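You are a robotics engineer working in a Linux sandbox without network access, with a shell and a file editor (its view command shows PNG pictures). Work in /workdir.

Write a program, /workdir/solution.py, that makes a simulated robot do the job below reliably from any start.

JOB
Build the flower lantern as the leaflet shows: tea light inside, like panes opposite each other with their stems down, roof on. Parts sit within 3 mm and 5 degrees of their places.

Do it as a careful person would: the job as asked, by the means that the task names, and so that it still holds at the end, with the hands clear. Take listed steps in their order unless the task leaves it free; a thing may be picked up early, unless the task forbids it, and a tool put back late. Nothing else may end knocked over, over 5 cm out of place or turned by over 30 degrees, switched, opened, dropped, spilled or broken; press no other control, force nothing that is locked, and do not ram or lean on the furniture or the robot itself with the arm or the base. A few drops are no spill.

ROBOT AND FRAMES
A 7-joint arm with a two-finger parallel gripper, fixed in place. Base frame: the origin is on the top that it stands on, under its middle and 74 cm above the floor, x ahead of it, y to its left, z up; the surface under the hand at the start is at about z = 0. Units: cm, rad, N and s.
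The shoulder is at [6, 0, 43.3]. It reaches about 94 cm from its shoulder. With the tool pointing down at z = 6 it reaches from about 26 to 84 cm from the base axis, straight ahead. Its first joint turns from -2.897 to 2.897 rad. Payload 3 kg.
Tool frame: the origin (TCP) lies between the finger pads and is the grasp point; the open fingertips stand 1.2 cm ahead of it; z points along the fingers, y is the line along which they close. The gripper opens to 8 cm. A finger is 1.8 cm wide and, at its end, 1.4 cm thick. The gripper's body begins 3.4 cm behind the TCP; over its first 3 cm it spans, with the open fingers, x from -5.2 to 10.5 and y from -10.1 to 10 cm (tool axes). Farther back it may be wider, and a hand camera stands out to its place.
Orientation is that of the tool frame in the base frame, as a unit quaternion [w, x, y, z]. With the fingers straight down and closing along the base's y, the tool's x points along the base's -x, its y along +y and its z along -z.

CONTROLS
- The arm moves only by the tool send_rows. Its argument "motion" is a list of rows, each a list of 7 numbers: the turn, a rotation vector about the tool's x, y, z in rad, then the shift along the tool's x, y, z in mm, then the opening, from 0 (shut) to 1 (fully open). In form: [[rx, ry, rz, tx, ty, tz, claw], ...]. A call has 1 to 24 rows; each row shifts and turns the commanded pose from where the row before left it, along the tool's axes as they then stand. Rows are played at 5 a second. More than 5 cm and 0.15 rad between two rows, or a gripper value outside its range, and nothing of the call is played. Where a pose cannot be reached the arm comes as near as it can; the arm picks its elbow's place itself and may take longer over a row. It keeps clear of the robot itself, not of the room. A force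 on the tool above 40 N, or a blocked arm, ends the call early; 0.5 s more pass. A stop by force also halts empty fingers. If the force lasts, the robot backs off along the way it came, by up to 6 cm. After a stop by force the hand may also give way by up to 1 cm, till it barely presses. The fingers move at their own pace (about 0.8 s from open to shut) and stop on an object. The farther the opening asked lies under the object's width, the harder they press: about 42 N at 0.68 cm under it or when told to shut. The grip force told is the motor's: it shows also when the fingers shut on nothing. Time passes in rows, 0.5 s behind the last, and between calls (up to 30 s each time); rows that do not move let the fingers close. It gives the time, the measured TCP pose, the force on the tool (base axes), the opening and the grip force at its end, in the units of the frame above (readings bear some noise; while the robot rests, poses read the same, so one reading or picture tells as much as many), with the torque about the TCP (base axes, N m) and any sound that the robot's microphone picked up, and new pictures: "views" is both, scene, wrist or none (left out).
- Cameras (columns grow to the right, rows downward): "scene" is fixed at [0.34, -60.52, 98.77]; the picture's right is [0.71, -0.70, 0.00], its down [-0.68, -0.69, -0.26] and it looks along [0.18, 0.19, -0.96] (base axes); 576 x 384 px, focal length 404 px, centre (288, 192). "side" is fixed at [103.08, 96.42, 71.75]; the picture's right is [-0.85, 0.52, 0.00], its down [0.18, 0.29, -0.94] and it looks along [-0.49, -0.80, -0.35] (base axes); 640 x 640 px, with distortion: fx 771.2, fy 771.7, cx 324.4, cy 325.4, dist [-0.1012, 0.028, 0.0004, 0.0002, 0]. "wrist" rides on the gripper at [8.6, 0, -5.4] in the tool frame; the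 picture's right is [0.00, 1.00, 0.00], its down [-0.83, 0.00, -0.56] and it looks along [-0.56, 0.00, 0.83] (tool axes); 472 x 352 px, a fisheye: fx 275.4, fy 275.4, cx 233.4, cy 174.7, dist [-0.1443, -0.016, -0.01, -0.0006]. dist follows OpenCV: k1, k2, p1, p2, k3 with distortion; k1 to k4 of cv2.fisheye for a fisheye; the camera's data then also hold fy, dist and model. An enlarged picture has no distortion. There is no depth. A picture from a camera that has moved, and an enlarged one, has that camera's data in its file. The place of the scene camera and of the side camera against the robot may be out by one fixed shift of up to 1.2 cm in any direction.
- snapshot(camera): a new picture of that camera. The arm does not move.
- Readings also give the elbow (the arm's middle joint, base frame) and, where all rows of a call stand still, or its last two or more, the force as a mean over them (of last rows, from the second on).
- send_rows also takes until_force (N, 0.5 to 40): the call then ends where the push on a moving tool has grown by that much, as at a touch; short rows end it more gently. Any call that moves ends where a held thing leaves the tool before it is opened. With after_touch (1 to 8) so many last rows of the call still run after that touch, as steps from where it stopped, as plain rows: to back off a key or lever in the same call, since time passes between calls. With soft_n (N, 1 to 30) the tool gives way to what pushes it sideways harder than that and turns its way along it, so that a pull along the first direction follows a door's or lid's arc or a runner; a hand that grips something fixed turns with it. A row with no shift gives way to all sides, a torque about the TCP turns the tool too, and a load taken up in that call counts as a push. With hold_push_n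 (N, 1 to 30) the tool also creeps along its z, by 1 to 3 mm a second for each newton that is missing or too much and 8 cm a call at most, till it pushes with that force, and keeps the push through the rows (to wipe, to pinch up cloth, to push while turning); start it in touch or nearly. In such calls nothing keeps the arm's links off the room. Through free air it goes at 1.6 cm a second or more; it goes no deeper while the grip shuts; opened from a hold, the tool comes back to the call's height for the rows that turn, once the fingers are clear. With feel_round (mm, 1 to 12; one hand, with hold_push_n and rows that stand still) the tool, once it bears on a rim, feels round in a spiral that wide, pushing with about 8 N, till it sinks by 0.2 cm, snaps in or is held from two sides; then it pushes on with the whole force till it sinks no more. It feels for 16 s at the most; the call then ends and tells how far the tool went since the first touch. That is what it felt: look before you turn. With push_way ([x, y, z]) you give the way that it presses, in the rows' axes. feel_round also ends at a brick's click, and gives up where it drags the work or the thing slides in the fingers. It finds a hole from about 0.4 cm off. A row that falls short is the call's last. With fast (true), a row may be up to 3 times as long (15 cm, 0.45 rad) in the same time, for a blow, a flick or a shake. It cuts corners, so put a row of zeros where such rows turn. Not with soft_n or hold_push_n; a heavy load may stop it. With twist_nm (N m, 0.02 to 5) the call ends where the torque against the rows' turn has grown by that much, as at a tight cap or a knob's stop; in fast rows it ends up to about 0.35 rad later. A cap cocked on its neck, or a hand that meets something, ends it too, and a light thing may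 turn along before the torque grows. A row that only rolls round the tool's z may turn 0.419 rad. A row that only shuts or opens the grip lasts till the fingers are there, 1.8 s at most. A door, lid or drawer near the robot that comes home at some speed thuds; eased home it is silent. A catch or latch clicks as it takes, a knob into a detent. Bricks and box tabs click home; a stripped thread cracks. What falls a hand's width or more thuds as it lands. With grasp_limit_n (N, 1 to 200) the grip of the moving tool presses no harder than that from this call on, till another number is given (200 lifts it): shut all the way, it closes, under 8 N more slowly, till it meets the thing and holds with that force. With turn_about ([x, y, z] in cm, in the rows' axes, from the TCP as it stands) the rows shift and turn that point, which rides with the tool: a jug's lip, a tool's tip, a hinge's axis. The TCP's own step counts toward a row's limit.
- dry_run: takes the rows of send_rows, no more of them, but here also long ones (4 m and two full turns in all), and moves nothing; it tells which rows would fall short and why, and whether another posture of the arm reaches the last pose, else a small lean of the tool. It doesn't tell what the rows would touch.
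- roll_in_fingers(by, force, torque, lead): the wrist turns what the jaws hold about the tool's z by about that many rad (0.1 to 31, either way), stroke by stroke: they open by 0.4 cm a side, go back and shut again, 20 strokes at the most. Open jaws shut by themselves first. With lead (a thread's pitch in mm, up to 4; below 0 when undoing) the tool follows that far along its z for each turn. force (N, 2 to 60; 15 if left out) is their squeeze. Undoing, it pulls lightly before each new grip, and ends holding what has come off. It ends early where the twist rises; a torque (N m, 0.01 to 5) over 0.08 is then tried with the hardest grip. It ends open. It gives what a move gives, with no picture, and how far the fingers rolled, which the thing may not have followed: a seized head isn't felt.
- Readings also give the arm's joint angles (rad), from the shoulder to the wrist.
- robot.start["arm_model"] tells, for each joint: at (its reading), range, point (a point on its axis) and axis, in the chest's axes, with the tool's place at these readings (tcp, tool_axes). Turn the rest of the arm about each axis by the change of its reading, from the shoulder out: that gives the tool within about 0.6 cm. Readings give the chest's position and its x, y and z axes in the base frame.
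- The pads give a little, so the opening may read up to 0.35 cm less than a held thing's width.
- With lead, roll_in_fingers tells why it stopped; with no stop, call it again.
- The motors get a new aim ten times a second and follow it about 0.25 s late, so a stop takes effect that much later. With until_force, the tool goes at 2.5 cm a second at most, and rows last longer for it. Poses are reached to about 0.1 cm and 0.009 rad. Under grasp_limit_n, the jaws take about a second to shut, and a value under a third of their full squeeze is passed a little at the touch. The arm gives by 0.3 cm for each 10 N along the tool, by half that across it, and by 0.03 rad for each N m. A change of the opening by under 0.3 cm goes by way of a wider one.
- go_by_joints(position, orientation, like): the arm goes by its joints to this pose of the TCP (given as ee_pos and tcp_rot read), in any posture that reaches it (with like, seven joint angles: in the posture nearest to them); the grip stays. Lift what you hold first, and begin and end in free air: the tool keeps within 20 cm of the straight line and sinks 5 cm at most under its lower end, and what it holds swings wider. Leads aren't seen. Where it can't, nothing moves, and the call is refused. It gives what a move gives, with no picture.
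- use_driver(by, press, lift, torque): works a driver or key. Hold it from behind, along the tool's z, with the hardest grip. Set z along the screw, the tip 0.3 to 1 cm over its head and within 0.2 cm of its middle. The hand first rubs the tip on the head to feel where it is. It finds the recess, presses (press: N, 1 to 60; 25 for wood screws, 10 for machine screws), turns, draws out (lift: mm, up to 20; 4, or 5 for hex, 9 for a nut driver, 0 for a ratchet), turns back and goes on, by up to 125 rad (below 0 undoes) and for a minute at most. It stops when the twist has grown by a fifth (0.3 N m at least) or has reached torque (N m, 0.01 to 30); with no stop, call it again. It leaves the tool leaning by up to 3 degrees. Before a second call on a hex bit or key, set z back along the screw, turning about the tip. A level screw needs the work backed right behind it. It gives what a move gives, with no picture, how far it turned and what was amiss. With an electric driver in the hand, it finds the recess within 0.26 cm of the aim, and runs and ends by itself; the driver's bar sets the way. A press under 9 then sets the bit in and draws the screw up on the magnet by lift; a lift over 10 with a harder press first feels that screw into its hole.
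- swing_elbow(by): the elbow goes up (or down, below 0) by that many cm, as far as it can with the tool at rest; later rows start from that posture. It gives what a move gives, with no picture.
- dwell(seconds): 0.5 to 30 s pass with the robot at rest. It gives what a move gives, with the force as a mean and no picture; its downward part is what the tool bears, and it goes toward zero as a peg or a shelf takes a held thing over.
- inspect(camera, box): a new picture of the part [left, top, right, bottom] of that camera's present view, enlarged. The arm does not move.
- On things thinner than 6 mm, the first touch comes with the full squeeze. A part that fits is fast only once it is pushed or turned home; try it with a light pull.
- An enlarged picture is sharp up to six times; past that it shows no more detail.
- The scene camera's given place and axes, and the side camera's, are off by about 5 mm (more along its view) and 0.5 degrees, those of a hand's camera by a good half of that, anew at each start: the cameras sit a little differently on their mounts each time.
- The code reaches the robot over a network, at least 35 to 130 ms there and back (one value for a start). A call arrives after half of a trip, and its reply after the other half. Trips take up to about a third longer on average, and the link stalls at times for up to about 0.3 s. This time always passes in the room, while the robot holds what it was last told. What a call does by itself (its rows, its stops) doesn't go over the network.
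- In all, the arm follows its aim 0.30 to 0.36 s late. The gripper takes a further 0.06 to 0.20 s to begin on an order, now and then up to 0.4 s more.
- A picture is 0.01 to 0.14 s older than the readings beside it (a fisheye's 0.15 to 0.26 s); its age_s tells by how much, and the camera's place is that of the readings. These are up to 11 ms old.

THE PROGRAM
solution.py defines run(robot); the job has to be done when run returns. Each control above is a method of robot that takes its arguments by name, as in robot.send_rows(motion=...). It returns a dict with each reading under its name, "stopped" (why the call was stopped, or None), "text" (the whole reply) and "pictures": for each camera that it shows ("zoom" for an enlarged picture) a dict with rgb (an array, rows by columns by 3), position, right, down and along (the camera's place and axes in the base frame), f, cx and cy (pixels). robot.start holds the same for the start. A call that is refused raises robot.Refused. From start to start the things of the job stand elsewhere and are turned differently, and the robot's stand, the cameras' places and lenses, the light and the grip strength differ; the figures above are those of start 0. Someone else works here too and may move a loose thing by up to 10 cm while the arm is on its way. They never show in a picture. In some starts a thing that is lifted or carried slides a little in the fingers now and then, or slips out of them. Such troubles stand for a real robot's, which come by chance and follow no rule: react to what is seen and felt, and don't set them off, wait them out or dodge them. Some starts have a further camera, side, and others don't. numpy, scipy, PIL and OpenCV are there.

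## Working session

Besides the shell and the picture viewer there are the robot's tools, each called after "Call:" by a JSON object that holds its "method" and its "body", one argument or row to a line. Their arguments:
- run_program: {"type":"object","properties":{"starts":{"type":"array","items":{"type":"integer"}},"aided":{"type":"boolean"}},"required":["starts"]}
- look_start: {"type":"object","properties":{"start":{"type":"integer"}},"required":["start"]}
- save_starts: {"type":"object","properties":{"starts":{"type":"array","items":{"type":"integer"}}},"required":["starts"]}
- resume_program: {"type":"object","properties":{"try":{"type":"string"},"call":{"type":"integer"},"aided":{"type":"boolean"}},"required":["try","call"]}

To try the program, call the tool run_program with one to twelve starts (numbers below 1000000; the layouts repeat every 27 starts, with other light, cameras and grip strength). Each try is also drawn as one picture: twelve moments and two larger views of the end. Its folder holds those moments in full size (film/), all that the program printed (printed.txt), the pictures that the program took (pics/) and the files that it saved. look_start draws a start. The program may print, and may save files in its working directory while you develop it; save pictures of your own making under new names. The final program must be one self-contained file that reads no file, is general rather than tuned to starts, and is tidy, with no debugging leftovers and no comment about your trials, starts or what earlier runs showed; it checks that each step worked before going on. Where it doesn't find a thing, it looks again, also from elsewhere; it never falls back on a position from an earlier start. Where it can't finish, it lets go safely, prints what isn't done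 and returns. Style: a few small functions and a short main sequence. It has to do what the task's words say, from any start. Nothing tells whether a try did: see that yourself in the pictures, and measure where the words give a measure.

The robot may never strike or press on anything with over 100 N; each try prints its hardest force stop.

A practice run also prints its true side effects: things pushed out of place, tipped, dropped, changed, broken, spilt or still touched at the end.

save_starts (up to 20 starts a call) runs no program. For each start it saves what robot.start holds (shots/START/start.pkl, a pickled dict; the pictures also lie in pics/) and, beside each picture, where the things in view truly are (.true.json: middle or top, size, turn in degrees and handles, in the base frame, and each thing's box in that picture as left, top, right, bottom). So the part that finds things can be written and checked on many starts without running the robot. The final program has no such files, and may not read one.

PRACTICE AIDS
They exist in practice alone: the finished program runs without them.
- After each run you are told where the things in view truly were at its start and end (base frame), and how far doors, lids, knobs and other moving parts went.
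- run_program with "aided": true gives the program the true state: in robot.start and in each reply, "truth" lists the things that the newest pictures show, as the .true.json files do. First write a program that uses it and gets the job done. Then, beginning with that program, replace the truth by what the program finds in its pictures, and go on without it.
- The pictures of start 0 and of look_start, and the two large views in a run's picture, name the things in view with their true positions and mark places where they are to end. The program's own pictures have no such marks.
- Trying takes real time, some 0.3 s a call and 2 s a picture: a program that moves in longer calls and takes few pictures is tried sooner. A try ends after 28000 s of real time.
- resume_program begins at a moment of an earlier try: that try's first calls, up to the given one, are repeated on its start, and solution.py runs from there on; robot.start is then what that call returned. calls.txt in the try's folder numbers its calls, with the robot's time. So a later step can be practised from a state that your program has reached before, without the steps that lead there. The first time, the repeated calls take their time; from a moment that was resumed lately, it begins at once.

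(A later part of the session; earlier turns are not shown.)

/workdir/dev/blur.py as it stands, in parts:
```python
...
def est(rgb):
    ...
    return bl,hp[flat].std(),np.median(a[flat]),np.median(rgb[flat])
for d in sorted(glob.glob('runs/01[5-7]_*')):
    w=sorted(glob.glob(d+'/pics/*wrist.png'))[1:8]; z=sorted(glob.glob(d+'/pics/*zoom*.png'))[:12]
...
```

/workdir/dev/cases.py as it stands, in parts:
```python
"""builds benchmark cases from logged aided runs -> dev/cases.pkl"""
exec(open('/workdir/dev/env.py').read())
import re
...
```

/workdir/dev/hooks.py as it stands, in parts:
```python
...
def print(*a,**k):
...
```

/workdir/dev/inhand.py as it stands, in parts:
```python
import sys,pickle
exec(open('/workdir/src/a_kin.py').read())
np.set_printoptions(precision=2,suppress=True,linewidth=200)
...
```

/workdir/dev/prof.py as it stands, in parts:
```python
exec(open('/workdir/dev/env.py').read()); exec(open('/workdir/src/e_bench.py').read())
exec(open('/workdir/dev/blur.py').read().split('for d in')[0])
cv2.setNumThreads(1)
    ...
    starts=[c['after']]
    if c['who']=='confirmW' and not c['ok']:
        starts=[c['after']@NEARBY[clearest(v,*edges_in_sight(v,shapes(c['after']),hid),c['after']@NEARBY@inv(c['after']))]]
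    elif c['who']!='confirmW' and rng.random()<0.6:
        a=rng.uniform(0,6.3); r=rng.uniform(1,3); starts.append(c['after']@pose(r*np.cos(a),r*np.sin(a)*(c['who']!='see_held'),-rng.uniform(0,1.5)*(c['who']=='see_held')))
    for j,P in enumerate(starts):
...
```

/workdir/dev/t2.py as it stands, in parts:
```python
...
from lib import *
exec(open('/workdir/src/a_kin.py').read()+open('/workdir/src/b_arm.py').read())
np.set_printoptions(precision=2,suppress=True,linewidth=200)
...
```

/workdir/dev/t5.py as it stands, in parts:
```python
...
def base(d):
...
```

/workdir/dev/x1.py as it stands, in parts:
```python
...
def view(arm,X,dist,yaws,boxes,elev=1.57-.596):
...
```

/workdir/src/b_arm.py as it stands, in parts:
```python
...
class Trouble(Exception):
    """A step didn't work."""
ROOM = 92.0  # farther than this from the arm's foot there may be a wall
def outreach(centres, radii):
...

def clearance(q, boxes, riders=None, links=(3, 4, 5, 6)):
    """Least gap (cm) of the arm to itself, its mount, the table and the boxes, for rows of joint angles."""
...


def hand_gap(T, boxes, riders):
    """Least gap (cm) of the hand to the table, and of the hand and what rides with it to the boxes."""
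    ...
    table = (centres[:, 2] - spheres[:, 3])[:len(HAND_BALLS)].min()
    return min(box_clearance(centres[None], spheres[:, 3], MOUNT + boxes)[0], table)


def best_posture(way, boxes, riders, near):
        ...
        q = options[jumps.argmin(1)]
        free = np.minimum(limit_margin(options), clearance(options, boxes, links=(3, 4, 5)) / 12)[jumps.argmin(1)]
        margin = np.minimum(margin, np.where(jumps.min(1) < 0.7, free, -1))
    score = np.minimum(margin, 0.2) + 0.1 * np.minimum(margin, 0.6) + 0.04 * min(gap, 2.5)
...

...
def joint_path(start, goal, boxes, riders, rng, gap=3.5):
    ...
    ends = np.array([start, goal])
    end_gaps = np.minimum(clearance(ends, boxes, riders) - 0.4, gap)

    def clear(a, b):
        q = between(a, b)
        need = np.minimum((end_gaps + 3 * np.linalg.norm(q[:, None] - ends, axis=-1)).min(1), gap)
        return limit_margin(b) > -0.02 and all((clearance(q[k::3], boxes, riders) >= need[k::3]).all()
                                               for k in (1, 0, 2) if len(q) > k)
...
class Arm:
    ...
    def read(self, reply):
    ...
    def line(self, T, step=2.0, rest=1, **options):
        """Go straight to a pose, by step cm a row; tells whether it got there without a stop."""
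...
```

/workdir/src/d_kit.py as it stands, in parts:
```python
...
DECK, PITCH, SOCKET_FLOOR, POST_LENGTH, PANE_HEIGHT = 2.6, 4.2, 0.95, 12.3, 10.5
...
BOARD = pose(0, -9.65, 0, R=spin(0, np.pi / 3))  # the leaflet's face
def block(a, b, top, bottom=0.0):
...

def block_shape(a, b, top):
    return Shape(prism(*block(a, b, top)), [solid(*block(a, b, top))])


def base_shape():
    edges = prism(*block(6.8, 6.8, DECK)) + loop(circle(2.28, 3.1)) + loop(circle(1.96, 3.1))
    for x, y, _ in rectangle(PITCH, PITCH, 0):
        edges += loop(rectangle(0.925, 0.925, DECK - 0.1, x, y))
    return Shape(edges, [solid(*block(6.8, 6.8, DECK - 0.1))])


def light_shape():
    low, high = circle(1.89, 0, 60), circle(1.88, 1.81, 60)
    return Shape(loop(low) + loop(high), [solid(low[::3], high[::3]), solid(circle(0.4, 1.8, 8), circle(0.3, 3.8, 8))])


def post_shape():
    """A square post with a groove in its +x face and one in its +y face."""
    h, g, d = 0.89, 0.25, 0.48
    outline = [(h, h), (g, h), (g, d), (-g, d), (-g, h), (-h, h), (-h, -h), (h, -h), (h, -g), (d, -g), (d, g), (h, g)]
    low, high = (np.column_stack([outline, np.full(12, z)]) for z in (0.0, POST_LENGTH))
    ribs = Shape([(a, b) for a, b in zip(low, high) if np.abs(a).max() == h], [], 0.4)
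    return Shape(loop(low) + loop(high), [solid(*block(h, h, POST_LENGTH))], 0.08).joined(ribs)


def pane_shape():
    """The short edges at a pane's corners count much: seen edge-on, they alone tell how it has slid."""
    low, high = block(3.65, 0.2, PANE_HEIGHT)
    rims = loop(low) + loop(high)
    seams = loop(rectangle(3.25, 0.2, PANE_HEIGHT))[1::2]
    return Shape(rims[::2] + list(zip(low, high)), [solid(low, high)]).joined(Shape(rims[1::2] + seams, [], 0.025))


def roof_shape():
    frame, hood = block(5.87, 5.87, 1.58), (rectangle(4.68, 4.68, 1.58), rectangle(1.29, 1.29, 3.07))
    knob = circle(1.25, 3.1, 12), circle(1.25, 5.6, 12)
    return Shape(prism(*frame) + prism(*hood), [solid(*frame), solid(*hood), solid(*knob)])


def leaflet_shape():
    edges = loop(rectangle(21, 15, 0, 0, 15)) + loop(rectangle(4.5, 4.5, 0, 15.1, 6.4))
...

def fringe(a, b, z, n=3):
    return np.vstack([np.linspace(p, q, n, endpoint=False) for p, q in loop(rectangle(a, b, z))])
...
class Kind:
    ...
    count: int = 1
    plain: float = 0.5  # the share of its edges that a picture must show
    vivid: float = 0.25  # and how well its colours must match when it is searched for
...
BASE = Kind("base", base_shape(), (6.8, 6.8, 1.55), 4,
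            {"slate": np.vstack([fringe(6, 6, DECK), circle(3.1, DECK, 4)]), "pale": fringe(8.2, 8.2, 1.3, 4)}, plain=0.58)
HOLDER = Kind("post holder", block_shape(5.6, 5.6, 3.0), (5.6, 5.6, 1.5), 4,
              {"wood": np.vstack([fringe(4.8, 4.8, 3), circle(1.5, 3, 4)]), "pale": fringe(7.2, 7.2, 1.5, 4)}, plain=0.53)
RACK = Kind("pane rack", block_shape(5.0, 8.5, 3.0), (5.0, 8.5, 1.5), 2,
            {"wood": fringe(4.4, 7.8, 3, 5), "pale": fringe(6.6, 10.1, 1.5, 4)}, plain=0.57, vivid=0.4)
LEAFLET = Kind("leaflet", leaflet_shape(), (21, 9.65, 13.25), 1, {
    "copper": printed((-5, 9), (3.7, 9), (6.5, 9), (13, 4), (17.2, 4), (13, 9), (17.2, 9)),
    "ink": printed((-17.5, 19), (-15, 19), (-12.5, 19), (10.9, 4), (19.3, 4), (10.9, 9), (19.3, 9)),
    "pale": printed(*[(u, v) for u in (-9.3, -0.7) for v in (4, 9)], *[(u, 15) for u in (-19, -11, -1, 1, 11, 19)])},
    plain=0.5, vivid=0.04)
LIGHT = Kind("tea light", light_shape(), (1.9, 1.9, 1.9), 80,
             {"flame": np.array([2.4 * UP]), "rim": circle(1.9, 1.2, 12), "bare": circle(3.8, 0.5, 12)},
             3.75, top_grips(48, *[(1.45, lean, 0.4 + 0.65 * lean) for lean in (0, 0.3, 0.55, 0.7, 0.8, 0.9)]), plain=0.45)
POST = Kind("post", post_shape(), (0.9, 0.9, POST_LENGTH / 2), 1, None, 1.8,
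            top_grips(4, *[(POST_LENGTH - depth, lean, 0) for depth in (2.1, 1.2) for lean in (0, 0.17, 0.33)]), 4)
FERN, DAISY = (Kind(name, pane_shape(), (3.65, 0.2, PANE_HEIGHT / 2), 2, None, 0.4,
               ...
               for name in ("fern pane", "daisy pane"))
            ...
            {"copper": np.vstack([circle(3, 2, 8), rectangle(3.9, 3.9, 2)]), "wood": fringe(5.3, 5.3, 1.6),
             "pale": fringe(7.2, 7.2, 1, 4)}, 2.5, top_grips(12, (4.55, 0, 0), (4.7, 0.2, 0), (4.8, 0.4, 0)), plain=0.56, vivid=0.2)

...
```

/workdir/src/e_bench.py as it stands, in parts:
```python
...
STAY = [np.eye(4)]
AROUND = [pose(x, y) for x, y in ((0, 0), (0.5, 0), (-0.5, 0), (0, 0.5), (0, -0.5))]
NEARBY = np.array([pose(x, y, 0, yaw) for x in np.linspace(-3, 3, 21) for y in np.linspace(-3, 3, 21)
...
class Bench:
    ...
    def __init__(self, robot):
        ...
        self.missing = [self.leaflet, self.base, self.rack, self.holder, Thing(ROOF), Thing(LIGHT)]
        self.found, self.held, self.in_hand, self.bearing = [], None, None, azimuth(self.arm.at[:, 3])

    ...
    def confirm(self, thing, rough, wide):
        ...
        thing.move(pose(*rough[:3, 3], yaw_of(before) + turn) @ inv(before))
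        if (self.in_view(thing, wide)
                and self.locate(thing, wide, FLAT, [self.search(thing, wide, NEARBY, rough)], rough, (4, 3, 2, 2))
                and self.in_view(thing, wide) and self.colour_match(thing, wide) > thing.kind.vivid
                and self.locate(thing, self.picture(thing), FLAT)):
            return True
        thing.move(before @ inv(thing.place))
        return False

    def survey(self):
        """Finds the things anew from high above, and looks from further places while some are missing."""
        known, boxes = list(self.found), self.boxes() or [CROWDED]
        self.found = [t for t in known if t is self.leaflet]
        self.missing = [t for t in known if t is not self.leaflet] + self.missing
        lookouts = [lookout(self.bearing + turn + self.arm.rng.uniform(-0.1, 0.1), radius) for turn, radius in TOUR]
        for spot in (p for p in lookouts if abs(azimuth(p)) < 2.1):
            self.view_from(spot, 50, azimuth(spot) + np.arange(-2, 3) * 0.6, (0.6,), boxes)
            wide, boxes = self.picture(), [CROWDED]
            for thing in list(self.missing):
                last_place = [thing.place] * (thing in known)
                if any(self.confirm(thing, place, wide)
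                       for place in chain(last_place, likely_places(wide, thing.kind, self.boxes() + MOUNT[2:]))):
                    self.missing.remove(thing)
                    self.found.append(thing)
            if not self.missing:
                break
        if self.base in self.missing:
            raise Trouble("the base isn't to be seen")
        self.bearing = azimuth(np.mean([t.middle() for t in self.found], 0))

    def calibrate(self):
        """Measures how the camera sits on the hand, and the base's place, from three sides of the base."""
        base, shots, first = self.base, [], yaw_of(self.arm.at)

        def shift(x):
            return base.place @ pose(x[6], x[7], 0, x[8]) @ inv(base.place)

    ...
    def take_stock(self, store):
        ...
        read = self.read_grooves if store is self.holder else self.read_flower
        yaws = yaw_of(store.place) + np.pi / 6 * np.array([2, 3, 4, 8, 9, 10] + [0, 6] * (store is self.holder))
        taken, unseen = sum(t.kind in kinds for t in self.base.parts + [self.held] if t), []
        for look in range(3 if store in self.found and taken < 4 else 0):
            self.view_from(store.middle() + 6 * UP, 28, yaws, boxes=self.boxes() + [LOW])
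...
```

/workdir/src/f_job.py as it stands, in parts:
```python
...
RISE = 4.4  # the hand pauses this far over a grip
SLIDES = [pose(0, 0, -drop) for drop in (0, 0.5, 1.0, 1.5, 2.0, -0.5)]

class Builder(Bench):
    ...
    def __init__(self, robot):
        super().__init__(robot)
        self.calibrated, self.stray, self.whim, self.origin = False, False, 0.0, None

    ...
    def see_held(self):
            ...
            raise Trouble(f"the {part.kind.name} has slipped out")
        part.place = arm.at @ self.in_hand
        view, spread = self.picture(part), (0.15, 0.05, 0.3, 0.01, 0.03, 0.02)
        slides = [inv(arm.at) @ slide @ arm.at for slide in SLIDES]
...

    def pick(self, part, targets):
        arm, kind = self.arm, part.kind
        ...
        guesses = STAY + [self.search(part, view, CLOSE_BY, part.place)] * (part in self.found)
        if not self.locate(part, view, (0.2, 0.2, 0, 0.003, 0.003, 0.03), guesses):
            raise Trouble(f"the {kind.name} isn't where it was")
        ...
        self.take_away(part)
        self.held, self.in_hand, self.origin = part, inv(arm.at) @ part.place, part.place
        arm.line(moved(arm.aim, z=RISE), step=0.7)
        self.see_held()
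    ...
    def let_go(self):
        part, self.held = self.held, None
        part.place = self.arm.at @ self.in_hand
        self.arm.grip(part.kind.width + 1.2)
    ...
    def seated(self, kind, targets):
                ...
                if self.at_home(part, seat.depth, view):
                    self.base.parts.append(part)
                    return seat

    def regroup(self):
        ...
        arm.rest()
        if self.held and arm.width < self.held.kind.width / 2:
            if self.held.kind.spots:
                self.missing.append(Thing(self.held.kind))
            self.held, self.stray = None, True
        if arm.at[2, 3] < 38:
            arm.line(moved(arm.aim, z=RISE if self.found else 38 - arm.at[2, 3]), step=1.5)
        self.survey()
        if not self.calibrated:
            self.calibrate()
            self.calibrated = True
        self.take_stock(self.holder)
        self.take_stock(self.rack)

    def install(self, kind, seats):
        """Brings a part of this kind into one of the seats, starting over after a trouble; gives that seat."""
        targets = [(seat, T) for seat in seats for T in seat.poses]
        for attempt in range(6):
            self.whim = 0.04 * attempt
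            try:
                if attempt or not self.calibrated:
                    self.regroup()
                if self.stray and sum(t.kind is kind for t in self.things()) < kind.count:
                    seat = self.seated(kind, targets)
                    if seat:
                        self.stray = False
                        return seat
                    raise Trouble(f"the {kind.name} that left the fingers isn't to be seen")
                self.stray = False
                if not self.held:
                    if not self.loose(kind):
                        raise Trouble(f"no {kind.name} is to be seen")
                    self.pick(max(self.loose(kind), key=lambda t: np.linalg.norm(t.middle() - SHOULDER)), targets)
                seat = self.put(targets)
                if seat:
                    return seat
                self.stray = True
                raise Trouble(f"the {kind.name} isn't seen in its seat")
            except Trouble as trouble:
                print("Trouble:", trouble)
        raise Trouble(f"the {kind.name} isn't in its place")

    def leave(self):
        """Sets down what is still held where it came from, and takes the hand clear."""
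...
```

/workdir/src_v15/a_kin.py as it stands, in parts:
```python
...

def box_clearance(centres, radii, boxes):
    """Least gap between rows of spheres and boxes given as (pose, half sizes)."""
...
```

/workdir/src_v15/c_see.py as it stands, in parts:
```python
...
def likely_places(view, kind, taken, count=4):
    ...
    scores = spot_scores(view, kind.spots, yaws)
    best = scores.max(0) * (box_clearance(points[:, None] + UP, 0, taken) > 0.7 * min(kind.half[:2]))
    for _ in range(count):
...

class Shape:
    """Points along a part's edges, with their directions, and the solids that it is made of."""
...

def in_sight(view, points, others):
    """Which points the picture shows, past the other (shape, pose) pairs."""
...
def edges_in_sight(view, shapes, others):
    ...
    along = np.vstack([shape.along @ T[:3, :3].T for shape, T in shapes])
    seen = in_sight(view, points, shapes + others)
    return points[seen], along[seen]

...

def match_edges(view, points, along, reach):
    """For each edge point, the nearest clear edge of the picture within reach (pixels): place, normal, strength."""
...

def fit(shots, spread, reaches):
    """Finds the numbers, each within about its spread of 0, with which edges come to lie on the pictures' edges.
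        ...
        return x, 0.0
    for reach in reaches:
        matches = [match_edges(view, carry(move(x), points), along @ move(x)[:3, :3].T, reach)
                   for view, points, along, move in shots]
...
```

View /workdir/pics/a1.png

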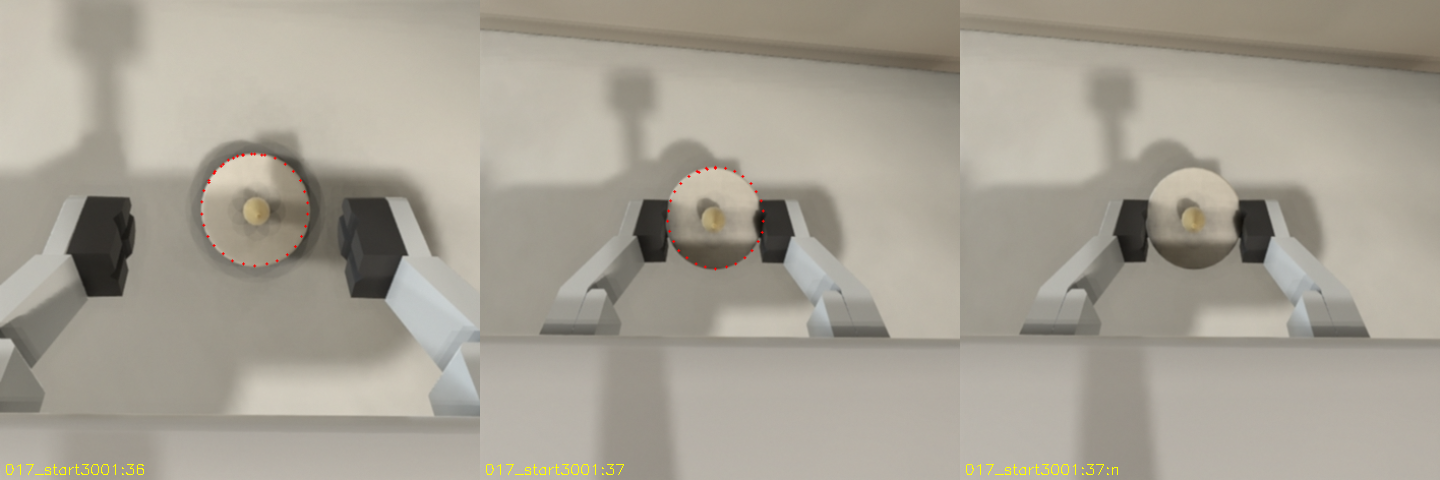

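```bash
cd /workdir; python3 - <<'EOF'
def sub(f,a,b,n=1):
    s=open(f).read(); assert s.count(a)>=1,(f,a); open(f,'w').write(s.replace(a,b,n))
def cut(f,a,b,new):
    s=open(f).read(); i=s.index(a); j=s.index(b,i) if b else len(s); open(f,'w').write(s[:i]+new+s[j:])
# ---- clearances one by one
cut('src/a_kin.py','def box_clearance','MOUNT =','''def box_gaps(centres, radii, boxes):
    """For each row of spheres, its gap to each of the boxes, which are given as (pose, half sizes)."""
    gaps = []
    for T, half in boxes:
        d = np.abs((centres - T[:3, 3]) @ T[:3, :3]) - half
        gaps.append((np.linalg.norm(np.maximum(d, 0), axis=-1) + np.minimum(d.max(-1), 0) - radii).min(1))
    return np.column_stack(gaps)


''')
cut('src/b_arm.py','def clearance','def hand_gap','''def gaps(q, boxes, riders=None, links=(3, 4, 5, 6)):
    """For rows of joint angles, the arm's gaps (cm) to itself, the table, the walls, its mount and each box."""
    spheres = arm_balls(q, riders)
    centres = np.concatenate([spheres[i][0] for i in links], 1)
    radii = np.concatenate([spheres[i][1] for i in links])
    return np.column_stack([self_clearance(spheres) - SELF_GAP, (centres[..., 2] - radii).min(1),
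                            ROOM - outreach(centres, radii), box_gaps(centres, radii, MOUNT + boxes)])


''')
sub('src/b_arm.py','box_clearance(centres[None], spheres[:, 3], MOUNT + boxes)[0]','box_gaps(centres[None], spheres[:, 3], MOUNT + boxes).min()')
sub('src/b_arm.py','''        free = np.minimum(limit_margin(options), clearance(options, boxes, links=(3, 4, 5)) / 12)[jumps.argmin(1)]
''','''        free = np.minimum(limit_margin(q), gaps(q, boxes, links=(3, 4, 5)).min(1) / 12)
''')
sub('src/b_arm.py','np.minimum(clearance(ends, boxes, riders) - 0.4, gap)','gaps(ends, boxes, riders) - 0.4')
sub('src/b_arm.py','''np.minimum((end_gaps + 3 * np.linalg.norm(q[:, None] - ends, axis=-1)).min(1), gap)''','''np.minimum((end_gaps + 3 * np.linalg.norm(q[:, None] - ends, axis=-1, keepdims=True)).min(1), gap)''')
sub('src/b_arm.py','all((clearance(q[k::3]','all((gaps(q[k::3]')
sub('src/c_see.py','box_clearance(points[:, None] + UP, 0, taken)','box_gaps(points[:, None] + UP, 0, taken).min(1)')
# ---- shapes with fine edges
cut('src/c_see.py','class Shape:','def in_sight','''def dots(edges, spacing):
    """Rows of (point, direction) along some edges."""
    rows = [np.zeros((0, 6))]
    for a, b in edges:
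        length = np.linalg.norm(b - a)
        n = max(1, int(length / spacing))
        rows.append(np.hstack([np.linspace(a, b, n + 2)[1:-1], np.tile((b - a) / length, (n, 1))]))
    return np.vstack(rows)


class Shape:
    """The solids that a part is made of, and points along its edges; the fine ones count only from close by."""

    def __init__(self, solids, plain, fine=np.zeros((0, 6))):
        self.solids, self.fine = solids, np.arange(len(plain) + len(fine)) >= len(plain)
        self.points, self.along = np.hsplit(np.vstack([plain, fine]), 2)


''')
sub('src/c_see.py','''    seen = in_sight(view, points, shapes + others)
''','''    close = np.linalg.norm(points - view.camera[:3, 3], axis=1) < 21
    seen = in_sight(view, points, shapes + others) & (close | ~np.concatenate([shape.fine for shape, _ in shapes]))
''')
cut('src/c_see.py','def match_edges','def fit(','''def edges_near(view, points, along, reach):
    """The picture's edges that run along each edge point, within reach (pixels): offsets and contrasts (0: none)."""
    pixels, tangent, normal = across(view, points, along)
    steps = np.arange(-2 * reach - 1, 2 * reach + 2) / 2
    strips = [view.sample(view.smooth, (pixels + s * tangent)[:, None] + steps[:, None] * normal[:, None])
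              for s in (-1.5, 0, 1.5)]
    contrast = np.linalg.norm(sum(strips)[:, 2:] - sum(strips)[:, :-2], axis=-1) / 3
    aslant = np.linalg.norm(strips[2] - strips[0], axis=-1)[:, 2:-2] / 3
    left, mid, right = contrast[:, :-2], contrast[:, 1:-1], contrast[:, 2:]
    offsets = steps[2:-2] + 0.25 * np.clip((right - left) / np.maximum(2 * mid - left - right, 1e-6), -1, 1)
    return offsets, np.where((mid >= left) & (mid > right), np.maximum(mid - 1.2 * aslant, 0), 0)


def match_edges(view, points, along, reach):
    """For each edge point, the nearest clear edge of the picture within reach (pixels): place, normal, strength."""
    pixels, _, normal = across(view, points, along)
    offsets, contrast = edges_near(view, points, along, reach)
    strength = contrast ** 2 / (contrast ** 2 + 0.2 ** 2)
    best = np.arange(len(points)), (strength * np.exp(-(offsets / reach) ** 2)).argmax(1)
    return pixels + offsets[best][:, None] * normal, normal, strength[best]


def share_shown(view, points, along):
    """The share of some edge points that lie on an edge of the picture."""
    offsets, contrast = edges_near(view, points, along, 4)
    slack = np.maximum(1.3, 0.075 * view.f / np.linalg.norm(points - view.camera[:3, 3], axis=1, keepdims=True))
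    return (contrast ** 2 / (contrast ** 2 + 0.1 ** 2) * (np.abs(offsets) < slack)).max(1).mean()


''')
cut('src/c_see.py','    for reach in reaches:\n        matches',None,'''
    def placed():
        return [(view, carry(move(x), points), along @ move(x)[:3, :3].T) for view, points, along, move in shots]

    for reach in reaches:
        target, normal, strength = map(np.concatenate, zip(*[match_edges(*shot, reach) for shot in placed()]))

        def misses(numbers):
            pixels = np.vstack([view.project(carry(move(numbers), points)) for view, points, _, move in shots])
            return ((pixels - target) * normal).sum(1)

        miss, step = misses(x), np.zeros(len(x))
        slope = np.column_stack([(misses(x + 1e-3 * s) - miss) / 1e-3 for s in np.diag(spread)])
        for scale in (1, 0.5, 0.25, 0.25):
            weight = 0.1 * strength / (1 + ((miss + slope @ step) / (scale * reach)) ** 2) ** 2
            step = -np.linalg.solve(slope.T * weight @ slope + np.eye(len(x)), slope.T * weight @ miss + x / spread)
        x = x + step * spread
    return x, np.mean([share_shown(*shot) for shot in placed()])
''')
cut('src/d_kit.py','def block_shape','def fringe','''def block_shape(a, b, top):
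    return Shape([solid(*block(a, b, top))], dots(prism(*block(a, b, top)), 0.25))


def base_shape():
    edges = prism(*block(6.8, 6.8, DECK)) + loop(circle(2.28, 3.1)) + loop(circle(1.96, 3.1))
    for x, y, _ in rectangle(PITCH, PITCH, 0):
        edges += loop(rectangle(0.925, 0.925, DECK - 0.1, x, y))
    return Shape([solid(*block(6.8, 6.8, DECK - 0.1))], dots(edges, 0.25))


def light_shape():
    low, high = circle(1.89, 0, 60), circle(1.88, 1.81, 60)
    flame = solid(circle(0.4, 1.8, 8), circle(0.3, 3.8, 8))
    return Shape([solid(low[::3], high[::3]), flame], dots(loop(low) + loop(high), 0.25))


def post_shape():
    """A square post with a groove in its +x face and one in its +y face."""
    h, g, d = 0.89, 0.25, 0.48
    body = block(h, h, POST_LENGTH)
    outline = [(h, h), (g, h), (g, d), (-g, d), (-g, h), (-h, h), (-h, -h), (h, -h), (h, -g), (d, -g), (d, g), (h, g)]
    low, high = (np.column_stack([outline, np.full(12, z)]) for z in (0.0, POST_LENGTH))
    lips = [(a, b) for a, b in zip(low, high) if sorted(np.abs(a[:2])) == [g, h]]
    corners = [(a, a + (b - a) * 0.36) for end in body for edge in loop(end) for a, b in (edge, edge[::-1])]
    return Shape([solid(*body)], np.vstack([dots(zip(*body), 0.4), dots(corners, 0.15)]),
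                 np.vstack([dots(lips, 0.4), dots(loop(low) + loop(high), 0.12)]))


def pane_shape():
    """The short edges at a pane's corners count much from close by: seen edge-on, they alone tell how it has slid."""
    low, high = block(3.65, 0.2, PANE_HEIGHT)
    rims, seams = loop(low) + loop(high), loop(rectangle(3.25, 0.2, PANE_HEIGHT))[1::2]
    return Shape([solid(low, high)], dots(rims[::2] + list(zip(low, high)), 0.25), dots(rims[1::2] + seams, 0.025))


def roof_shape():
    frame, hood = block(5.87, 5.87, 1.58), (rectangle(4.68, 4.68, 1.58), rectangle(1.29, 1.29, 3.07))
    knob = circle(1.25, 3.1, 12), circle(1.25, 5.6, 12)
    return Shape([solid(*frame), solid(*hood), solid(*knob)], dots(prism(*frame) + prism(*hood), 0.25))


def leaflet_shape():
    edges = loop(rectangle(21, 15, 0, 0, 15)) + loop(rectangle(4.5, 4.5, 0, 15.1, 6.4))
    edges += [((u, 0.7, 0), (u, 27, 0)) for u in (-10.05, 0, 10.05)] + [((-20, v, 0), (20, v, 0)) for v in (13.9, 27)]
    return Shape([], dots([carry(BOARD, edge) for edge in edges], 0.6))


def hand_shape(width):
    fingers = [solid(rectangle(1.0, 1.6, -3.4, 0, s * (width / 2 + 1.6)),
                     rectangle(1.0, 0.8, 1.3, 0, s * (width / 2 + 0.75))) for s in (1, -1)]
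    return Shape(fingers + [solid(*block(2.0, 10, -3.9, -12))], dots([], 1))


''')
EOF
cat > dev/bench.py <<'EOF'
"""fits of logged cases with the present code: shares and errors"""
exec(open('/workdir/dev/env.py').read()); exec(open('/workdir/src/e_bench.py').read())
exec(open('/workdir/dev/blur.py').read().split('for d in')[0])
import collections,os
cv2.setNumThreads(1)
K={k.name:k for k in (BASE,HOLDER,RACK,LEAFLET,LIGHT,POST,FERN,DAISY,ROOF)}
def work(part,only,ZF):
  C,_=pickle.load(open('dev/cases.pkl','rb')); out=[]; cur=None
  for ci,c in enumerate(C):
    if c['pi']%2!=part or only and not any(o in c['who'] for o in only): continue
    rng=np.random.default_rng(ci)
    if c['pic']!=cur:
        cur=c['pic']; pic=pickle.load(open(cur,'rb'))
        if c['pi']%3==0 and est(np.asarray(pic['rgb']))[0]<0.9: pic=dict(pic,rgb=cv2.GaussianBlur(np.asarray(pic['rgb']),(0,0),0.7))
        v=View(pic,c['cam'])
    v.camera=c['cam']; k=K[c['name']]; hid=[(K[n].shape,P) for n,P in c['others']]+[(hand_shape(c['width']),c['at'])]
    shapes=lambda P:[(k.shape,P)]+[(K[n].shape,P@Q) for n,Q in c['fam']]
    mid=lambda P:carry(P,k.half[2]*UP)
    who=c['who'].replace('seated','at_home'); starts=[c['before'] if np.linalg.norm(mid(c['before'])-mid(c['after']))<0.4 else c['after']]
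    if who=='confirmW':
        starts=[c['before']@NEARBY[clearest(v,*edges_in_sight(v,shapes(c['before']),hid),c['before']@NEARBY@inv(c['before']))]]
    elif rng.random()<0.6:
        a=rng.uniform(0,6.3); r=rng.uniform(1,3); starts.append(c['after']@pose(r*np.cos(a),r*np.sin(a)*(who!='see_held'),-rng.uniform(0,1.5)*(who=='see_held')))
    for j,P in enumerate(starts):
        sp=np.array((0.4,0.4,ZF,0,0,0.04) if 'confirm' in who else FLAT if c['name'] in('post holder','pane rack') else (0.15,0.15,0.1*(who in('see_held','at_home')),0.01*(who!='put'),0.01*(who!='put'),0.03)); free=np.eye(6)[np.flatnonzero(sp)]
        mv=lambda x:P@nudge(x@free)@inv(P)
        pts,al=edges_in_sight(v,shapes(P),hid)
        if len(pts)<15: continue
        x,sh=fit([(v,pts,al,mv)],free@sp,(4,3,2,2) if who=='confirmW' else (6,4,2,2) if who=='at_home' else (12,8,5,3,2,2))
        F=mv(x)@P; err=99 if c['true'] is None else np.linalg.norm((mid(F)-mid(c['true']))[:2 if 'confirm' in who else 3])
        dy=0 if c['true'] is None else abs(wrap(yaw_of(F)-yaw_of(c['true']),2*np.pi/max(k.turns,4 if k is POST else 1)))
        out.append(dict(run=c['run'],pi=c['pi'],who=who,name=c['name'].replace('fern ','').replace('daisy ',''),err=err,dy=dy,sh=sh,syn=j,old=99 if c['true'] is None else np.linalg.norm(mid(c['after'])-mid(c['true']))))
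  return out
from multiprocessing import Pool
with Pool(2) as p: D=sum(p.starmap(work,[(i,sys.argv[2:],float(sys.argv[1])) for i in (0,1)]),[])
pickle.dump(D,open('/tmp/bench.pkl','wb'))
G=collections.defaultdict(lambda:([],[],[],[]))
for d in D:
    lim=(1.8,3) if d['name']=='leaflet' else (1.0,1.6) if 'confirm' in d['who'] else (0.35,0.6)
    g=G[d['who'],d['name']]
    if d['err']<lim[0] and d['dy']<0.08 and not d['syn']: g[1].append(d['sh'])
    elif d['err']>lim[1] or d['dy']>0.2: g[0].append(d['sh'])
    if not d['syn'] and d['old']<lim[1]: g[2].append(d['err']); g[3].append(d['old'])
for k in sorted(G):
    n,p,e,o=map(np.sort,G[k]); print(*k,'pos',len(p),p[:4],'%.2f'%np.median(p),'neg',len(n),n[::-1][:4],'err',np.quantile(e,[.5,.95,1]),'old',np.quantile(o,[.5,.95,1]))
EOF
export OMP_NUM_THREADS=1 OPENBLAS_NUM_THREADS=1; time python3 dev/bench.py 0; python3 dev/bench.py 0.4 confirm
```

```text
at_home pane pos 91 [0.6  0.62 0.62 0.67] 0.79 neg 58 [0.7  0.63 0.61 0.59] err [0.08 0.15 0.44] old [0.15 0.24 0.44]
at_home post pos 96 [0.76 0.88 0.89 0.89] 0.96 neg 62 [0.56 0.52 0.51 0.5 ] err [0.07 0.11 0.14] old [0.07 0.12 0.15]
at_home roof pos 22 [0.79 0.8  0.8  0.81] 0.87 neg 11 [0.35 0.3  0.26 0.23] err [0.1  0.17 0.19] old [0.11 0.18 0.19]
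at_home tea light pos 24 [0.81 0.83 0.83 0.84] 0.90 neg 11 [0.18 0.16 0.15 0.11] err [0.07 0.12 0.15] old [0.13 0.27 0.29]
confirm base pos 60 [0.38 0.47 0.52 0.53] 0.88 neg 26 [0.64 0.48 0.38 0.38] err [0.16 0.76 0.97] old [0.17 0.77 0.85]
confirm leaflet pos 23 [0.49 0.56 0.62 0.71] 0.78 neg 1 [0.39] err [0.37 1.48 1.56] old [0.38 1.45 1.57]
confirm pane rack pos 54 [0.52 0.52 0.55 0.56] 0.77 neg 25 [0.68 0.54 0.53 0.52] err [0.22 0.67 0.86] old [0.21 0.68 0.92]
confirm post holder pos 52 [0.5  0.55 0.59 0.6 ] 0.78 neg 37 [0.47 0.42 0.38 0.37] err [0.19 0.55 0.79] old [0.17 0.55 0.97]
confirm roof pos 56 [0.49 0.49 0.54 0.58] 0.78 neg 21 [0.43 0.42 0.42 0.41] err [0.26 0.65 1.12] old [0.26 0.71 1.12]
confirm tea light pos 37 [0.68 0.7  0.79 0.8 ] 0.88 neg 21 [0.25 0.23 0.17 0.17] err [0.33 1.04 1.07] old [0.33 1.03 1.08]
confirmW base pos 63 [0.42 0.66 0.72 0.73] 0.94 neg 47 [0.5  0.39 0.36 0.36] err [0.22 0.77 0.86] old [0.22 0.78 0.85]
confirmW leaflet pos 28 [0.44 0.46 0.47 0.52] 0.69 neg 164 [0.63 0.51 0.47 0.47] err [0.4  1.52 1.69] old [0.38 1.3  1.7 ]
confirmW pane rack pos 53 [0.69 0.7  0.7  0.7 ] 0.77 neg 178 [0.53 0.49 0.49 0.47] err [0.22 0.71 1.01] old [0.22 0.7  1.01]
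confirmW post holder pos 58 [0.54 0.56 0.58 0.6 ] 0.71 neg 103 [0.52 0.49 0.47 0.45] err [0.23 0.64 2.83] old [0.22 0.87 1.25]
confirmW roof pos 59 [0.62 0.66 0.67 0.71] 0.82 neg 128 [0.53 0.5  0.5  0.49] err [0.3  0.73 2.09] old [0.3  0.69 1.09]
confirmW tea light pos 39 [0.61 0.64 0.66 0.66] 0.81 neg 57 [0.69 0.68 0.66 0.63] err [0.46 1.06 1.36] old [0.46 1.03 1.36]
pick pane pos 93 [0.76 0.77 0.8  0.8 ] 0.86 neg 51 [0.54 0.51 0.51 0.48] err [0.05 0.1  0.13] old [0.05 0.11 0.23]
pick post pos 97 [0.88 0.89 0.9  0.91] 0.96 neg 55 [0.6  0.51 0.48 0.48] err [0.05 0.1  0.13] old [0.06 0.12 0.19]
pick roof pos 25 [0.64 0.69 0.7  0.72] 0.81 neg 16 [0.44 0.43 0.37 0.35] err [0.07 0.15 0.15] old [0.06 0.21 0.21]
pick tea light pos 28 [0.42 0.49 0.6  0.71] 0.90 neg 19 [0.34 0.3  0.27 0.24] err [0.08 0.26 0.41] old [0.07 0.36 0.46]
put base pos 291 [0.67 0.67 0.69 0.72] 0.88 neg 176 [0.47 0.46 0.44 0.41] err [0.05 0.09 0.13] old [0.05 0.1  0.13]
see_held pane pos 194 [0.54 0.54 0.63 0.63] 0.89 neg 117 [0.77 0.77 0.76 0.75] err [0.07 0.17 0.46] old [0.08 0.25 0.43]
see_held post pos 207 [0.7  0.75 0.84 0.86] 0.96 neg 114 [0.74 0.73 0.72 0.71] err [0.07 0.13 0.6 ] old [0.06 0.12 0.49]
see_held roof pos 45 [0.68 0.71 0.72 0.73] 0.85 neg 31 [0.7  0.6  0.57 0.54] err [0.11 0.19 0.2 ] old [0.12 0.19 0.21]
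see_held tea light pos 61 [0.65 0.67 0.67 0.69] 0.84 neg 38 [0.33 0.31 0.28 0.27] err [0.11 0.51 0.55] old [0.11 0.51 0.55]
take_stock pane pos 151 [0.49 0.51 0.52 0.53] 0.88 neg 117 [0.55 0.53 0.51 0.47] err [0.06 0.25 0.57] old [0.06 0.37 0.58]
take_stock pane rack pos 39 [0.63 0.64 0.64 0.64] 0.79 neg 29 [0.46 0.4  0.34 0.33] err [0.05 0.08 0.39] old [0.05 0.11 0.15]
take_stock post pos 176 [0.72 0.72 0.75 0.75] 0.91 neg 101 [0.61 0.59 0.58 0.57] err [0.06 0.13 0.17] old [0.07 0.13 0.16]
take_stock post holder pos 40 [0.79 0.8  0.81 0.81] 0.86 neg 28 [0.4  0.38 0.38 0.37] err [0.04 0.08 0.12] old [0.05 0.09 0.11]
confirm base pos 60 [0.39 0.65 0.74 0.76] 0.95 neg 24 [0.64 0.47 0.38 0.38] err [0.16 0.58 0.93] old [0.17 0.77 0.85]
confirm leaflet pos 23 [0.51 0.56 0.68 0.72] 0.81 neg 1 [0.39] err [0.37 1.48 1.56] old [0.38 1.45 1.57]
confirm pane rack pos 54 [0.67 0.67 0.68 0.68] 0.82 neg 24 [0.68 0.55 0.52 0.52] err [0.19 0.53 0.68] old [0.21 0.68 0.92]
confirm post holder pos 52 [0.5  0.69 0.7  0.71] 0.80 neg 36 [0.46 0.46 0.42 0.38] err [0.19 0.51 0.8 ] old [0.17 0.55 0.97]
confirm roof pos 56 [0.55 0.63 0.67 0.71] 0.84 neg 22 [0.46 0.43 0.42 0.42] err [0.25 0.67 1.12] old [0.26 0.71 1.12]
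confirm tea light pos 39 [0.69 0.77 0.8  0.8 ] 0.89 neg 21 [0.3  0.27 0.19 0.17] err [0.34 0.97 1.16] old [0.33 1.03 1.08]
confirmW base pos 63 [0.44 0.64 0.72 0.73] 0.95 neg 47 [0.5  0.39 0.36 0.36] err [0.21 0.71 0.89] old [0.22 0.78 0.85]
confirmW leaflet pos 28 [0.44 0.47 0.49 0.52] 0.76 neg 164 [0.63 0.51 0.47 0.46] err [0.35 1.47 1.68] old [0.38 1.3  1.7 ]
confirmW pane rack pos 53 [0.68 0.69 0.71 0.72] 0.78 neg 178 [0.54 0.49 0.49 0.47] err [0.22 0.69 1.01] old [0.22 0.7  1.01]
confirmW post holder pos 58 [0.53 0.55 0.58 0.61] 0.71 neg 103 [0.53 0.49 0.48 0.45] err [0.24 0.64 2.83] old [0.22 0.87 1.25]
confirmW roof pos 59 [0.63 0.67 0.69 0.71] 0.83 neg 128 [0.54 0.5  0.5  0.5 ] err [0.31 0.73 2.09] old [0.3  0.69 1.09]
confirmW tea light pos 39 [0.61 0.63 0.66 0.66] 0.82 neg 57 [0.69 0.65 0.63 0.62] err [0.48 1.07 1.39] old [0.46 1.03 1.36]
real	1m18.372s
user	2m2.017s
sys	0m8.946s
```

```bash
cd /workdir; python3 - <<'EOF'
def sub(f,a,b,n=1):
    s=open(f).read(); assert s.count(a)>=1,(f,a); open(f,'w').write(s.replace(a,b,n))
def cut(f,a,b,new):
    s=open(f).read(); i=s.index(a); j=s.index(b,i) if b else len(s); open(f,'w').write(s[:i]+new+s[j:])
K='src/d_kit.py'
sub(K,'plain: float = 0.5 ','plain: float = 0.56 ')
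sub(K,', plain=0.58)',')'); sub(K,', plain=0.53)',')'); sub(K,', plain=0.57, vivid',', vivid'); sub(K,', plain=0.56, vivid',', vivid')
sub(K,'plain=0.45','plain=0.42'); sub(K,'(0, 0.17, 0.33)]), 4)','(0, 0.17, 0.33)]), 4, plain=0.64)')
E='src/e_bench.py'
cut(E,'AROUND =','NEARBY','')
sub(E,'SNUG =','ROUGH = (0.4, 0.4, 0.4, 0, 0, 0.04)\nTILTED = (0.2, 0.2, 0, 0.015, 0.015, 0.03)\nSNUG =')
cut(E,'        if (self.in_view(thing, wide)\n','    def calibrate','''        if (self.in_view(thing, wide)
                and self.locate(thing, wide, ROUGH, [self.search(thing, wide, NEARBY, rough)], rough, (4, 3, 2, 2))
                and self.in_view(thing, wide) and self.colour_match(thing, wide) > thing.kind.vivid
                and self.locate(thing, self.picture(thing), ROUGH)):
            thing.move(pose(z=-thing.place[2, 3]))
            return True
        thing.move(before @ inv(thing.place))
        return False

    def survey(self, sought):
        """Finds the things anew from high above, and looks from further places while a sought one is missing."""
        known = list(self.found)
        boxes = self.boxes() + [LOW] if self.leaflet in known else [CROWDED]
        self.found = [t for t in known if t is self.leaflet]
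        self.missing = [t for t in known if t is not self.leaflet] + self.missing
        lookouts = [lookout(self.bearing + turn + self.arm.rng.uniform(-0.1, 0.1), radius) for turn, radius in TOUR]
        for spot in (p for p in lookouts if abs(azimuth(p)) < 2.1):
            self.view_from(spot, 50, azimuth(spot) + np.arange(-2, 3) * 0.6, (0.6,), boxes)
            wide, boxes = self.picture(), [CROWDED]
            if self.leaflet in self.found:
                self.confirm(self.leaflet, self.leaflet.place, wide)
            for thing in list(self.missing):
                last_place = [thing.place] * (thing in known)
                if any(self.confirm(thing, place, wide)
                       for place in chain(last_place, likely_places(wide, thing.kind, self.boxes() + MOUNT[2:]))):
                    self.missing.remove(thing)
                    self.found.append(thing)
            if not set(sought) & set(self.missing):
                break
        if self.found:
            self.bearing = azimuth(np.mean([t.middle() for t in self.found], 0))
        for thing in set(sought) & set(self.missing) - {self.stray}:
            raise Trouble(f"the {thing.kind.name} isn't to be seen")

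''')
sub(E,'''        self.found, self.held, self.in_hand, self.bearing = [], None, None, azimuth(self.arm.at[:, 3])''','''        self.found, self.bearing = [], azimuth(self.arm.at[:, 3])
        self.held, self.in_hand = None, None
        self.stray = None  # a part that left the fingers and hasn't been seen since''')
cut(E,'        yaws = yaw_of(store.place) +',None,'''        yaws = np.pi / 6 * np.array([2, 3, 4, 8, 9, 10] + [0, 6] * (store is self.holder)) + yaw_of(store.place)
        taken, unseen = sum(t.kind in kinds for t in self.base.parts + [self.held] if t), []
        for look in range(3 if taken < 4 else 0):
            self.view_from(store.middle() + 6 * UP, 28, yaws + self.arm.rng.uniform(-0.15, 0.15),
                           boxes=self.boxes() + [LOW])
            view = self.picture(store)
            yaws = yaws[np.abs(wrap(yaws - yaw_of(self.arm.at))) > 0.8]
            if look == 0:
                if not self.locate(store, view, FLAT, STAY + [self.search(store, view, CLOSE_BY, store.place)]):
                    raise Trouble(f"the {store.kind.name} isn't where it was")
                store.parts = [Thing(kinds[0], store.place @ stand) for stand in stands]
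                unseen = list(store.parts)
            for part in list(unseen):
                if self.locate(part, view, TILTED) and read(part, view):
                    unseen.remove(part)
            if len(unseen) <= taken:
                break
        store.parts = [part for part in store.parts if part not in unseen]
        if len(unseen) > taken + (self.stray is not None and self.stray.kind in kinds):
            raise Trouble(f"not all parts in the {store.kind.name} are plain to see")
''')
sub(E,'''        for look in range(3 if taken < 4 else 0):
            self.view_from(store.middle() + 6 * UP, 28, yaws + self.arm.rng.uniform(-0.15, 0.15),
                           boxes=self.boxes() + [LOW])
            view = self.picture(store)
            yaws = yaws[np.abs(wrap(yaws - yaw_of(self.arm.at))) > 0.8]
''','''        for look in range(3 if taken < 4 else 0):
            self.view_from(store.middle() + 6 * UP, 28, yaws, boxes=self.boxes() + [LOW])
            view = self.picture(store)
            yaws = [y for y in yaws if abs(wrap(y - yaw_of(self.arm.at))) > 1] or yaws
''')
sub(E,'''(store is self.holder)) + yaw_of(store.place)
''','''(store is self.holder))
        yaws += yaw_of(store.place) + self.arm.rng.uniform(-0.15, 0.15)
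''')
J='src/f_job.py'
sub(J,'SLIDES = [pose(0, 0, -drop) for drop in (0, 0.5, 1.0, 1.5, 2.0, -0.5)]','SLIDES = [pose(z=-drop) for drop in np.arange(0, 2.2, 0.3)]')
sub(J,'self.calibrated, self.stray, self.whim, self.origin = False, False, 0.0, None','self.calibrated, self.whim, self.origin, self.gripped = False, 0.0, None, None')
cut(J,'        part.place = arm.at @ self.in_hand\n        view','    def pick(','''        part.place = arm.at @ self.gripped
        view, spread = self.picture(part), (0.15, 0.05, 0.1, 0.01, 0.03, 0.02)
        slides = [self.gripped @ slide @ inv(self.gripped) for slide in SLIDES]
        swings = [nudge([0, 0, 0, 0, turn, 0]) @ slide for turn in np.arange(-0.4, 0.41, 0.08) for slide in slides[::2]]
        if (self.locate(part, view, spread, slides + [self.in_hand @ inv(self.gripped)], arm.at)
                or self.locate(part, view, spread, swings, arm.at)):
            self.in_hand = inv(arm.at) @ part.place
        part.place = arm.at @ self.in_hand

''')
sub(J,'''        self.held, self.in_hand, self.origin = part, inv(arm.at) @ part.place, part.place
''','''        self.held, self.origin = part, part.place
        self.in_hand = self.gripped = inv(arm.at) @ part.place
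''')
sub(J,'''        if not self.locate(part, view, (0.2, 0.2, 0, 0.003, 0.003, 0.03), guesses):''','''        if not self.locate(part, view, (0.2, 0.2, 0, 0.003, 0.003, 0.03), guesses):''')
sub(J,'''        part, self.held = self.held, None
''','''        part, self.stray, self.held = self.held, self.held, None
''')
sub(J,'''                    self.base.parts.append(part)
''','''                    self.base.parts.append(part)
                    self.missing, self.stray = [t for t in self.missing if t is not self.stray], None
''')
cut(J,'        if self.held and arm.width < self','    def leave','''        if self.held and arm.width < self.held.kind.width / 2:
            self.stray, self.held = self.held, None
        if self.stray and self.stray.kind.spots and self.stray not in self.missing:
            self.stray.place = np.eye(4)
            self.missing.append(self.stray)
        if arm.at[2, 3] < 38:
            arm.line(moved(arm.aim, z=min(38 - arm.at[2, 3], 14) if self.found else 38 - arm.at[2, 3]), step=1.5)
        if not self.calibrated:
            self.survey([self.base, self.leaflet])
            self.calibrate()
            self.calibrated = True
        self.survey(self.found + self.missing)
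        if self.stray in self.found:
            self.stray = None
        self.take_stock(self.holder)
        self.take_stock(self.rack)
        if self.stray and sum(t.kind is self.stray.kind for t in self.things()) == self.stray.kind.count:
            self.stray = None

    def install(self, kind, seats):
        """Brings a part of this kind into one of the seats, starting over after a trouble; gives that seat."""
        targets = [(seat, T) for seat in seats for T in seat.poses]
        for attempt in range(6):
            self.whim = 0.04 * attempt
            try:
                if attempt or not self.calibrated:
                    self.regroup()
                if not self.held and not self.stray:
                    if not self.loose(kind):
                        raise Trouble(f"no {kind.name} is to be seen")
                    self.pick(max(self.loose(kind), key=lambda t: np.linalg.norm(t.middle() - SHOULDER)), targets)
                seat = self.put(targets) if self.held else self.seated(kind, targets)
                if seat:
                    return seat
                raise Trouble(f"the {kind.name} isn't seen in its seat")
            except Trouble as trouble:
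                print("Trouble:", trouble)
        raise Trouble(f"the {kind.name} isn't in its place")

''')
EOF
sed -i 's/^_wrap(Bench,.survey.,lambda s,r:/_wrap(Bench,"survey",lambda s,r,*a:/' dev/hooks.py; sh dev/mk.sh
```

```text
(no output)
```

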